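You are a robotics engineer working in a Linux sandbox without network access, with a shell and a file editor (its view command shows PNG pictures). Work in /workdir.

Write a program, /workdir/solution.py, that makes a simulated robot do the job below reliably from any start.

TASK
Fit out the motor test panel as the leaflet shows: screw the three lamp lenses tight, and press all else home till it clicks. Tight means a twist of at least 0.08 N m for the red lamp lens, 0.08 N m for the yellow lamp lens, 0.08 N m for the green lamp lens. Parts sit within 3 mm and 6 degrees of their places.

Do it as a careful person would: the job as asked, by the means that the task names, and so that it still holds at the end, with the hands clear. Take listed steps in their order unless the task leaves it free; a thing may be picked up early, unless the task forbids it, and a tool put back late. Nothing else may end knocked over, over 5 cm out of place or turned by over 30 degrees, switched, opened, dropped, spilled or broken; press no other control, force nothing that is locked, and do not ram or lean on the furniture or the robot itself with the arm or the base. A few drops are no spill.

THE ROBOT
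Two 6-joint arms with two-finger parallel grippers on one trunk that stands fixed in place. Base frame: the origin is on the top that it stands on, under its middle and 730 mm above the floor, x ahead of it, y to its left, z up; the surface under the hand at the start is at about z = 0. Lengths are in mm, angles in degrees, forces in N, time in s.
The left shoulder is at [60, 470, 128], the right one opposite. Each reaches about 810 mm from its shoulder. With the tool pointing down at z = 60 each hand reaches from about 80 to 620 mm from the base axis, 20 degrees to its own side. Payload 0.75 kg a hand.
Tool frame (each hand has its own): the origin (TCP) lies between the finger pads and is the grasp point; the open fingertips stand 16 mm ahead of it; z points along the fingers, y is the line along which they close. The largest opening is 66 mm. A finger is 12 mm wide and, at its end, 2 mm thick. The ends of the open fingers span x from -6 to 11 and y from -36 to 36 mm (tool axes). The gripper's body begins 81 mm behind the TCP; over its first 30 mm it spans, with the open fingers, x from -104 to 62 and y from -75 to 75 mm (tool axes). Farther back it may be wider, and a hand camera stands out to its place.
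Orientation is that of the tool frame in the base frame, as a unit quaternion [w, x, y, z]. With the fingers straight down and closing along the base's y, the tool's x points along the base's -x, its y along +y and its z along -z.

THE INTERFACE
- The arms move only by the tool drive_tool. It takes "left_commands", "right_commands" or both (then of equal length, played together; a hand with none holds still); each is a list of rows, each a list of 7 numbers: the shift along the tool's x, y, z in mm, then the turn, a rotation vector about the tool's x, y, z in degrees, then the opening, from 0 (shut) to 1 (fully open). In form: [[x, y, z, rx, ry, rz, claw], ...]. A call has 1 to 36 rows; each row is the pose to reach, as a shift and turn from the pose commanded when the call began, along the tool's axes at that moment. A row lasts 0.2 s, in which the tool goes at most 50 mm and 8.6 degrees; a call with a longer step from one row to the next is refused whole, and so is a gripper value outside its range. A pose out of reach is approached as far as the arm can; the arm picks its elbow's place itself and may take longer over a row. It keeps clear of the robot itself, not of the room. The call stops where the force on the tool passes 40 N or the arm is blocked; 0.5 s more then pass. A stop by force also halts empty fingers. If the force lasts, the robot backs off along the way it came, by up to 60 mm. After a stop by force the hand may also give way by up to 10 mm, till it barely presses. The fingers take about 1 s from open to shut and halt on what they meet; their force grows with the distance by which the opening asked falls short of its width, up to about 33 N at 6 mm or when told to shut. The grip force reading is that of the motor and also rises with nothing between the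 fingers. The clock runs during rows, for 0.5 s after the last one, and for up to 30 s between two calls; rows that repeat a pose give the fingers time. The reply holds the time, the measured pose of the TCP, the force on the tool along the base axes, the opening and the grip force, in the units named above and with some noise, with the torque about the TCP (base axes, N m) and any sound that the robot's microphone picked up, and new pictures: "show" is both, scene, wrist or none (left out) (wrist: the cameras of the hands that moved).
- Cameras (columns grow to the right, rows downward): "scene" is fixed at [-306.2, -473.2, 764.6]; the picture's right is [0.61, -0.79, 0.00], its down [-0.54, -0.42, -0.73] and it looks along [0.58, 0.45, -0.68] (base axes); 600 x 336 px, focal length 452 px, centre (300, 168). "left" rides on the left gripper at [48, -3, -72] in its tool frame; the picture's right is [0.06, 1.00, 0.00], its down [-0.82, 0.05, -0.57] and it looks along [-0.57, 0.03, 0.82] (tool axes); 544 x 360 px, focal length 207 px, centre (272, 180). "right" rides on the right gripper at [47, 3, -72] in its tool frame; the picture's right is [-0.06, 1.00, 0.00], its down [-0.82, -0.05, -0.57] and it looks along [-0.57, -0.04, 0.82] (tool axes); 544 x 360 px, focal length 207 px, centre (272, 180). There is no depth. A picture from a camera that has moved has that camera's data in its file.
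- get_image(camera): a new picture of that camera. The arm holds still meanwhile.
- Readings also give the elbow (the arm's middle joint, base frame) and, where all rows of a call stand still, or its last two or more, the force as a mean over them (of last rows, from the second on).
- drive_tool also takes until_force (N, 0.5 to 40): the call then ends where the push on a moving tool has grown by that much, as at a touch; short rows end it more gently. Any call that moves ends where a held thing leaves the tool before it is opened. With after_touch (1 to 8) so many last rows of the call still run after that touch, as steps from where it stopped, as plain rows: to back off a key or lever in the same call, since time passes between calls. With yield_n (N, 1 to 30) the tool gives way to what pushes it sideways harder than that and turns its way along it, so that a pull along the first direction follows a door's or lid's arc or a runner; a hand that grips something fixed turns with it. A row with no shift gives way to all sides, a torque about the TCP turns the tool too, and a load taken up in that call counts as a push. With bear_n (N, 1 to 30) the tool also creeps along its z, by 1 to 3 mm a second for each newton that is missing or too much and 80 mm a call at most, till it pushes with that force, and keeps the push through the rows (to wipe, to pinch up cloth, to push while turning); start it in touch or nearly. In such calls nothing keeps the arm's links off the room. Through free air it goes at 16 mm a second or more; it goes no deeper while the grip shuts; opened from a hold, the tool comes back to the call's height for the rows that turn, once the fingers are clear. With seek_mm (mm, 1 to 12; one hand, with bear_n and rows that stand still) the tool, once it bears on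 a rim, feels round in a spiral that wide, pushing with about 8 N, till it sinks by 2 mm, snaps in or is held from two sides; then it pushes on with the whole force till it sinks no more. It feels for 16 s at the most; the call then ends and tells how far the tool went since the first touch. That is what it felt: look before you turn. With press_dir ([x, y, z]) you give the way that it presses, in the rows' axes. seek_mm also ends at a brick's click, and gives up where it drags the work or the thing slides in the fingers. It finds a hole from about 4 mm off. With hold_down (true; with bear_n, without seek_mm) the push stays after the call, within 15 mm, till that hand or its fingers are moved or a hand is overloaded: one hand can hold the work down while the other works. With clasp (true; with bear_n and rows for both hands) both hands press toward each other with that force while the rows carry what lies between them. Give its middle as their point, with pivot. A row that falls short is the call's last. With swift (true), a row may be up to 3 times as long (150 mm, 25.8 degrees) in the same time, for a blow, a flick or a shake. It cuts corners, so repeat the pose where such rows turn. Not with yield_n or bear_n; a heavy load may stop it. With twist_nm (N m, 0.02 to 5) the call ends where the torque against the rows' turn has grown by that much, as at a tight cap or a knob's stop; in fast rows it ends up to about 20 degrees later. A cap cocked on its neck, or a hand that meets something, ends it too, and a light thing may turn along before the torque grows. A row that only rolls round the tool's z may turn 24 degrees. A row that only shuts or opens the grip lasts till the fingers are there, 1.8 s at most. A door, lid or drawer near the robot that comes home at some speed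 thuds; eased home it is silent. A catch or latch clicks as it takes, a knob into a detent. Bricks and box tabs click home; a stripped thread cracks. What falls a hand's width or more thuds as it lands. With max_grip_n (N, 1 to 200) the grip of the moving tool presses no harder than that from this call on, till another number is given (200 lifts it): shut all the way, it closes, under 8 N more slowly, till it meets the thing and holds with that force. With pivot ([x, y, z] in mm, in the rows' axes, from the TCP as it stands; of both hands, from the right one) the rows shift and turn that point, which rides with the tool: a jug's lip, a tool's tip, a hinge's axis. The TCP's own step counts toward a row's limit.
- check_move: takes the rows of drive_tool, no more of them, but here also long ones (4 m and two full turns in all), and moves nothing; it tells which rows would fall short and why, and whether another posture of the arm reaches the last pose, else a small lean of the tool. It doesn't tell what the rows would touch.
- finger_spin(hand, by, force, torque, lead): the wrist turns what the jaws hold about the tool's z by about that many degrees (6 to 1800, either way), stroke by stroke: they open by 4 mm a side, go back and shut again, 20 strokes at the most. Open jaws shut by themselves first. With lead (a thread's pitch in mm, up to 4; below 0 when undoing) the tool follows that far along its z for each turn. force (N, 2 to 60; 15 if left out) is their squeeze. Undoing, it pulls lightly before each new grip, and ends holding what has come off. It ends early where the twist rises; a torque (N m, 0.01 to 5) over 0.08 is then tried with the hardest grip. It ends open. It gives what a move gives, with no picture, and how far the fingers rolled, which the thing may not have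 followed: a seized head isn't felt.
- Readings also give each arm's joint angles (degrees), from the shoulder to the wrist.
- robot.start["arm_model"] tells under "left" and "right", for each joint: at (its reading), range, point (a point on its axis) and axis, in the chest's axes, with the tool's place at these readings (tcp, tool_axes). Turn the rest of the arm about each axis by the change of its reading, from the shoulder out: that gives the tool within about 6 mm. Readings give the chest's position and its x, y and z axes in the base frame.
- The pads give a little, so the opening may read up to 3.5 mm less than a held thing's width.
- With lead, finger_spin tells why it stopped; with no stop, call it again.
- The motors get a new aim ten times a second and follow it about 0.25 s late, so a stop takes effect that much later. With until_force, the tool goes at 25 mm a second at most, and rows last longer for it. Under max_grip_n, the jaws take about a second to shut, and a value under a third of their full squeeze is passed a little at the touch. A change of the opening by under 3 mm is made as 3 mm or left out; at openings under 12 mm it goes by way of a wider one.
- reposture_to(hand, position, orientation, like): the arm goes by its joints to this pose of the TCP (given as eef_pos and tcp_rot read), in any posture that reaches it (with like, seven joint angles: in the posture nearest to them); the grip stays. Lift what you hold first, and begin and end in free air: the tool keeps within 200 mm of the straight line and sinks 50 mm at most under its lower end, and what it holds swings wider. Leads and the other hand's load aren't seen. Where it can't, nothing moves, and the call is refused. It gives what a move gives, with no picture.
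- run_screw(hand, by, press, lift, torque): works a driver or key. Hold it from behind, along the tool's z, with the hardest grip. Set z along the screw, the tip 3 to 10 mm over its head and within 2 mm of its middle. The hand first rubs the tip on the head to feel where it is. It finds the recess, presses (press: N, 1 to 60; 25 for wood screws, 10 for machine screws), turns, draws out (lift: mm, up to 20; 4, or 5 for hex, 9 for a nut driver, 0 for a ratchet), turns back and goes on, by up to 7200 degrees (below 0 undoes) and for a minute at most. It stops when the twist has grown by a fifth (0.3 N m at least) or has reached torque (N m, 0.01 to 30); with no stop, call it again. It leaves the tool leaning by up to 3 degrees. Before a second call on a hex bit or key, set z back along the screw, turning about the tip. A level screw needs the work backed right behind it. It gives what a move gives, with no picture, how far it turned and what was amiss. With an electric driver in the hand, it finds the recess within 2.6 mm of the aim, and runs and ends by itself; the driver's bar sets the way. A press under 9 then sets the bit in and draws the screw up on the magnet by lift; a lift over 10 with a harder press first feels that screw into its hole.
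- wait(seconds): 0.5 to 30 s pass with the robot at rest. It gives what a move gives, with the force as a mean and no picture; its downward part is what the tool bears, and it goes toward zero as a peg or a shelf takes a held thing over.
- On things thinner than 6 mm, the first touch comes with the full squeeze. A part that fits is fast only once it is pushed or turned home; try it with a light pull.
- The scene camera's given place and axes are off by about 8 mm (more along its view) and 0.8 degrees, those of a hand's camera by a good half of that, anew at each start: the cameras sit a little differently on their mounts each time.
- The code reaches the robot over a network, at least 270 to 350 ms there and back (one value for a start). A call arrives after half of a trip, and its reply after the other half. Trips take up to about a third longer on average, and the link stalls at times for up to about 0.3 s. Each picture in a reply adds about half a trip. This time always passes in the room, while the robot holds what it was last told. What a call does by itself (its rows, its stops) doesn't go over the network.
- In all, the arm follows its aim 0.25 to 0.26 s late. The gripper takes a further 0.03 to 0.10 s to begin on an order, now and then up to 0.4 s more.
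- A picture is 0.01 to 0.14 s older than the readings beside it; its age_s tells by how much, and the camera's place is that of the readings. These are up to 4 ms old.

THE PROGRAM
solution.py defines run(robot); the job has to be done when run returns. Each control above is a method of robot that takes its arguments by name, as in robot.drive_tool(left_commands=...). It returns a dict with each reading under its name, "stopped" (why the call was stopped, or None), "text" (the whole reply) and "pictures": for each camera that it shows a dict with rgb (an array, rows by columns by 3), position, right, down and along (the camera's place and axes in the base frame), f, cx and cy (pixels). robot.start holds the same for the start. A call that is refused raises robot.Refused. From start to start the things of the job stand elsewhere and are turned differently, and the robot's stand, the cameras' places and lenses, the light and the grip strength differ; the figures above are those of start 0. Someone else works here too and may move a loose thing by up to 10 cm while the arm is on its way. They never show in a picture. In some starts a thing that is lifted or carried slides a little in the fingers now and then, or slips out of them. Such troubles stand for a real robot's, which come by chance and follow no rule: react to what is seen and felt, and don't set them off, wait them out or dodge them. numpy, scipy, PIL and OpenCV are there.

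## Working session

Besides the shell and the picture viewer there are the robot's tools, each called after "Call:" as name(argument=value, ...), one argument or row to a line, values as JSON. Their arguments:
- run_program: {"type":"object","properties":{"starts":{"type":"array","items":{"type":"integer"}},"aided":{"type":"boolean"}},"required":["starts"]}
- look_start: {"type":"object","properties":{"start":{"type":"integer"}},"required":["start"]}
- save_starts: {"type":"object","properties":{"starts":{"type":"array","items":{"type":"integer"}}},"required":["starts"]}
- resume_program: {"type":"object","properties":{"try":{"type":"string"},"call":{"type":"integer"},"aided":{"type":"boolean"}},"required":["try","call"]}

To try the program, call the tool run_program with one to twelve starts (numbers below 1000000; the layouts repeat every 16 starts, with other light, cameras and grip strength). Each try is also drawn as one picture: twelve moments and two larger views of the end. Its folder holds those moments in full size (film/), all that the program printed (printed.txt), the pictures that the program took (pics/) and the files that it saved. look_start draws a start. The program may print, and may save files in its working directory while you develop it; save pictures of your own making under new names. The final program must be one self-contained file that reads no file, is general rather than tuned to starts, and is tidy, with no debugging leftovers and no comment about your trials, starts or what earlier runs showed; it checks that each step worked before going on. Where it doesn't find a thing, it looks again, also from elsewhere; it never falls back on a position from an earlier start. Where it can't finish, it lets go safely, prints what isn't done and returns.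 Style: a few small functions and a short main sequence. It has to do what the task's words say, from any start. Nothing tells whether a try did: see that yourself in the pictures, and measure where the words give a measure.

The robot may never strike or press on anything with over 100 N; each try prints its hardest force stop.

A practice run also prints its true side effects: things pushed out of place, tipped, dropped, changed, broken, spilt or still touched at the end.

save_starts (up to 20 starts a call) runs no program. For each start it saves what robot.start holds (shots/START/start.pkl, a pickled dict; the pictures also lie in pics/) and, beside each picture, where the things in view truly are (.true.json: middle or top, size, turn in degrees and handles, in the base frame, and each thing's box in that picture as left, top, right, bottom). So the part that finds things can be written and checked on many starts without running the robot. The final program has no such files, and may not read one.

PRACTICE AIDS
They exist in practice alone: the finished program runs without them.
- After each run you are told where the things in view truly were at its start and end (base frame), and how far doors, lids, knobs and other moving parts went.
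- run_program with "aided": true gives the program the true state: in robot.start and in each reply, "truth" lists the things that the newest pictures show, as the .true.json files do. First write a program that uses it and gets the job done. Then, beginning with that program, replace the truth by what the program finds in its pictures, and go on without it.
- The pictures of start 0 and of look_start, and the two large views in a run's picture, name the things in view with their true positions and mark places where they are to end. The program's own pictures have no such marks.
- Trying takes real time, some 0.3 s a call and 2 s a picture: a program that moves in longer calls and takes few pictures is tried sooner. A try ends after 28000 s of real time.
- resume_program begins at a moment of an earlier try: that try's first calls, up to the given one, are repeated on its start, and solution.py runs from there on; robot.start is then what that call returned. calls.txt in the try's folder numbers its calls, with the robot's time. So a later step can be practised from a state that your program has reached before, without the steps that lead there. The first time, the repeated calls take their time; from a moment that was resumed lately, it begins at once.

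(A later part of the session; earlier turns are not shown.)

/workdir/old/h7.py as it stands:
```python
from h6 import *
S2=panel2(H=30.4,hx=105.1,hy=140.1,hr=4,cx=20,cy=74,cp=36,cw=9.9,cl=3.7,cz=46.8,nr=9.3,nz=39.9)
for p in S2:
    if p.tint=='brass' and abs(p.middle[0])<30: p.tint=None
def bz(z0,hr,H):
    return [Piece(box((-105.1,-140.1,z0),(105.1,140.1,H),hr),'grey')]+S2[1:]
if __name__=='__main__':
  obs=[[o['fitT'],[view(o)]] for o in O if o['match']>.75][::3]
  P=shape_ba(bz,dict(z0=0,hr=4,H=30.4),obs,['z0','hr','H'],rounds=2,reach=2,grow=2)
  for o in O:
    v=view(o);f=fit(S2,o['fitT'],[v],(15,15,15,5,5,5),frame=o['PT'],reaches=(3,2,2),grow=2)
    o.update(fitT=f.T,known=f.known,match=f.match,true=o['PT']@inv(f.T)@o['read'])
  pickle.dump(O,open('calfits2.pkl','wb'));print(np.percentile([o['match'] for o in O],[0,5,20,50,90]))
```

View /workdir/v/a.png

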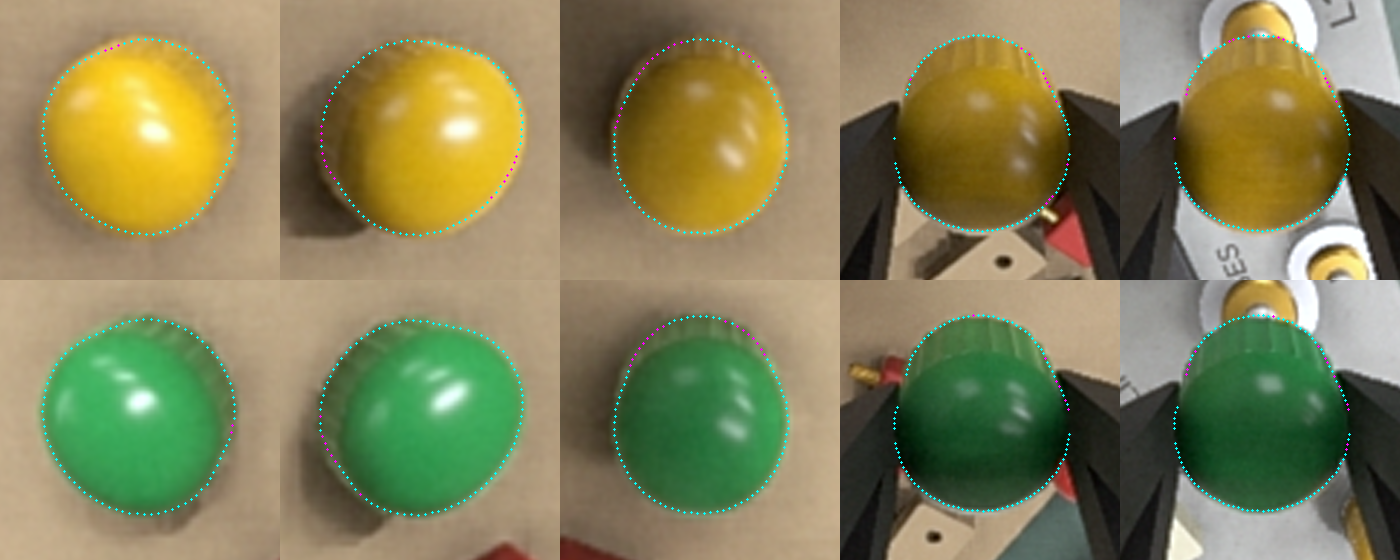

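```bash
cd /workdir; cat t3.py; cat t2.py | head -40; ls cache layouts
```

```text
from t2 import *
NAMES={'fuse':'cartridge fuse'}
def calibrated(s):
    B,V=fake(s);E,M,PT=pickle.load(open('cache/c%d.pkl'%s,'rb'));B.panel=Thing(PANEL,PT)
    for h,e,m in zip(B.hands,E,M):
        h.errors,h.mount=e,m;B.balance(h,[h.renewed(v) for v in V[h][4:]])
    W=[h.renewed(v) for h in B.hands for v in V[h][:5]]
    truth=pickle.load(open('cache/s%d.pkl'%s,'rb'))['truth'];P=[t['centre'] for t in truth if t['name']=='test panel'][0]
    G=PT@inv(pose(p=(P[0],P[1],0)))
    for t in truth: t['at']=apply(G,t['centre'])
    return B,W,truth
if __name__=='__main__':
  for s in [int(a) for a in sys.argv[1:]] or [16]+list(range(1,12)):
    B,W,truth=calibrated(s);t0=time.time()
    B.find_furniture(W);print(s,round(time.time()-t0,1),end=' ')
    for n,t in (('fuse board',B.boards[1]),('relay board',B.boards[-1]),('test panel leaflet',B.leaflet)):
        tr=[x for x in truth if x['name']==n]
        print(n[:5],round(t.found.match,2),tr and np.r_[(t.T[:3,3]-tr[0]['at'])[:2],rotvec(t.T)[2]-rotvec(B.panel.T)[2]-tr[0]['yaw']-90].round(1),end=' ')
    t0=time.time();B.find_lost(W);print(round(time.time()-t0,1));o=''
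    for p in B.parts:
        if p.state=='lost': o+=' LOST '+p.kind.name;continue
        tr=[x for x in truth if x['name']==NAMES.get(p.kind.name,p.kind.name)]
        if not tr: o+=' ?'+p.kind.name;continue
        t=min(tr,key=lambda x:np.linalg.norm(x['at']-p.middle));e=np.linalg.norm(t['at']-p.middle);tl=angle(p.T[:3,2],Z)
        bad=e>3 or (p.kind is not FUSE and abs(tl-t['tilt'])>12)
        o+=' %.2f'%p.found.match+('(%s e%.0f t%d/%d)'%(p.kind.name,e,tl,t['tilt']) if bad else '')
    print('   ',o)
from dev import *
class R: pass
def fake(s):
    L=load('005_start%d'%s);r=R();r.start=dict(L[2]);r.start['pictures']={}
    B=Bench.__new__(Bench);hs=[]
    for h in SIDE:
        r.start=[x for x in L if x['h']==h and x['tag']=='survey'][0];hs.append(Hand(r,h))
    B.hands=hs;B.parts=[Part(kind) for kind in LEAFLET_ORDER for _ in kind.seats];B.trunk, B.panel, B.leaflet, B.boards = Thing(TRUNK, np.eye(4)), None, None, {};B.sightings=[]
    V={}
    for h in hs:
        V[h]=[]
        for x in L:
            if x['h']==h.name and x.get('pictures'):
                h.read(x);v=h.view(x['pictures'][h.name],h.q,h.gap);v.tag=x['tag'];V[h].append(v)
    return B,V
if __name__=='__main__':
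  M=pickle.load(open('mounts.pkl','rb'))
  for s in [16]+list(range(1,12)):
    B,V=fake(s);t0=time.time();truth=pickle.load(open('cache/s%d.pkl'%s,'rb'))['truth'];P=[t['centre'] for t in truth if t['name']=='test panel'][0]
    for h in B.hands:
        h.find_mount([v for v in V[h] if v.gap>60][:4]);print(s,h.name,'mount',unstep(inv(M[s,h.name])@h.mount),end=' ')
    print(round(time.time()-t0,1))
    for h in B.hands:
        v=h.renewed(V[h][4]);t0=time.time()
        f=fit_panel(v,hunt(PANEL,(220,400),(-120,240),(-6,-2,2,6),[v]) if not B.panel else hunt(PANEL,B.panel.T[0,3]+np.array([-60,60]),B.panel.T[1,3]+np.array([-60,60]),(-6,-2,2,6),[v]));ok=B.sight(v,f);print('   first',round(f.match,2),f.count,round(time.time()-t0,1),end=' ')
        ms=[]
        for v in V[h][5:9]:
            if not B.panel: break
            v=h.renewed(v);f=fit_panel(v,[slide(PANEL,B.panel.T,[v],15,spacing=6)[1]]);B.sight(v,f);ms.append(f.match)
        print(np.array(ms),round(time.time()-t0,1),B.panel and unstep(B.panel.T)-[P[0],P[1],0,0,0,0])
    pickle.dump(([h.errors for h in B.hands],[h.mount for h in B.hands],B.panel.T),open('cache/c%d.pkl'%s,'wb'))
cache:
b1.pkl
b16.pkl
b2.pkl
b3.pkl
b7.pkl
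c1.pkl
c10.pkl
c11.pkl
c16.pkl
c2.pkl
c3.pkl
c4.pkl
c5.pkl
c6.pkl
c7.pkl
c8.pkl
c9.pkl
probe.npy
s1.pkl
s10.pkl
s11.pkl
s16.pkl
s2.pkl
s3.pkl
s4.pkl
s5.pkl
s6.pkl
s7.pkl
s8.pkl
s9.pkl

layouts:
0.pkl
1.pkl
2.pkl
3.pkl
7.pkl
```

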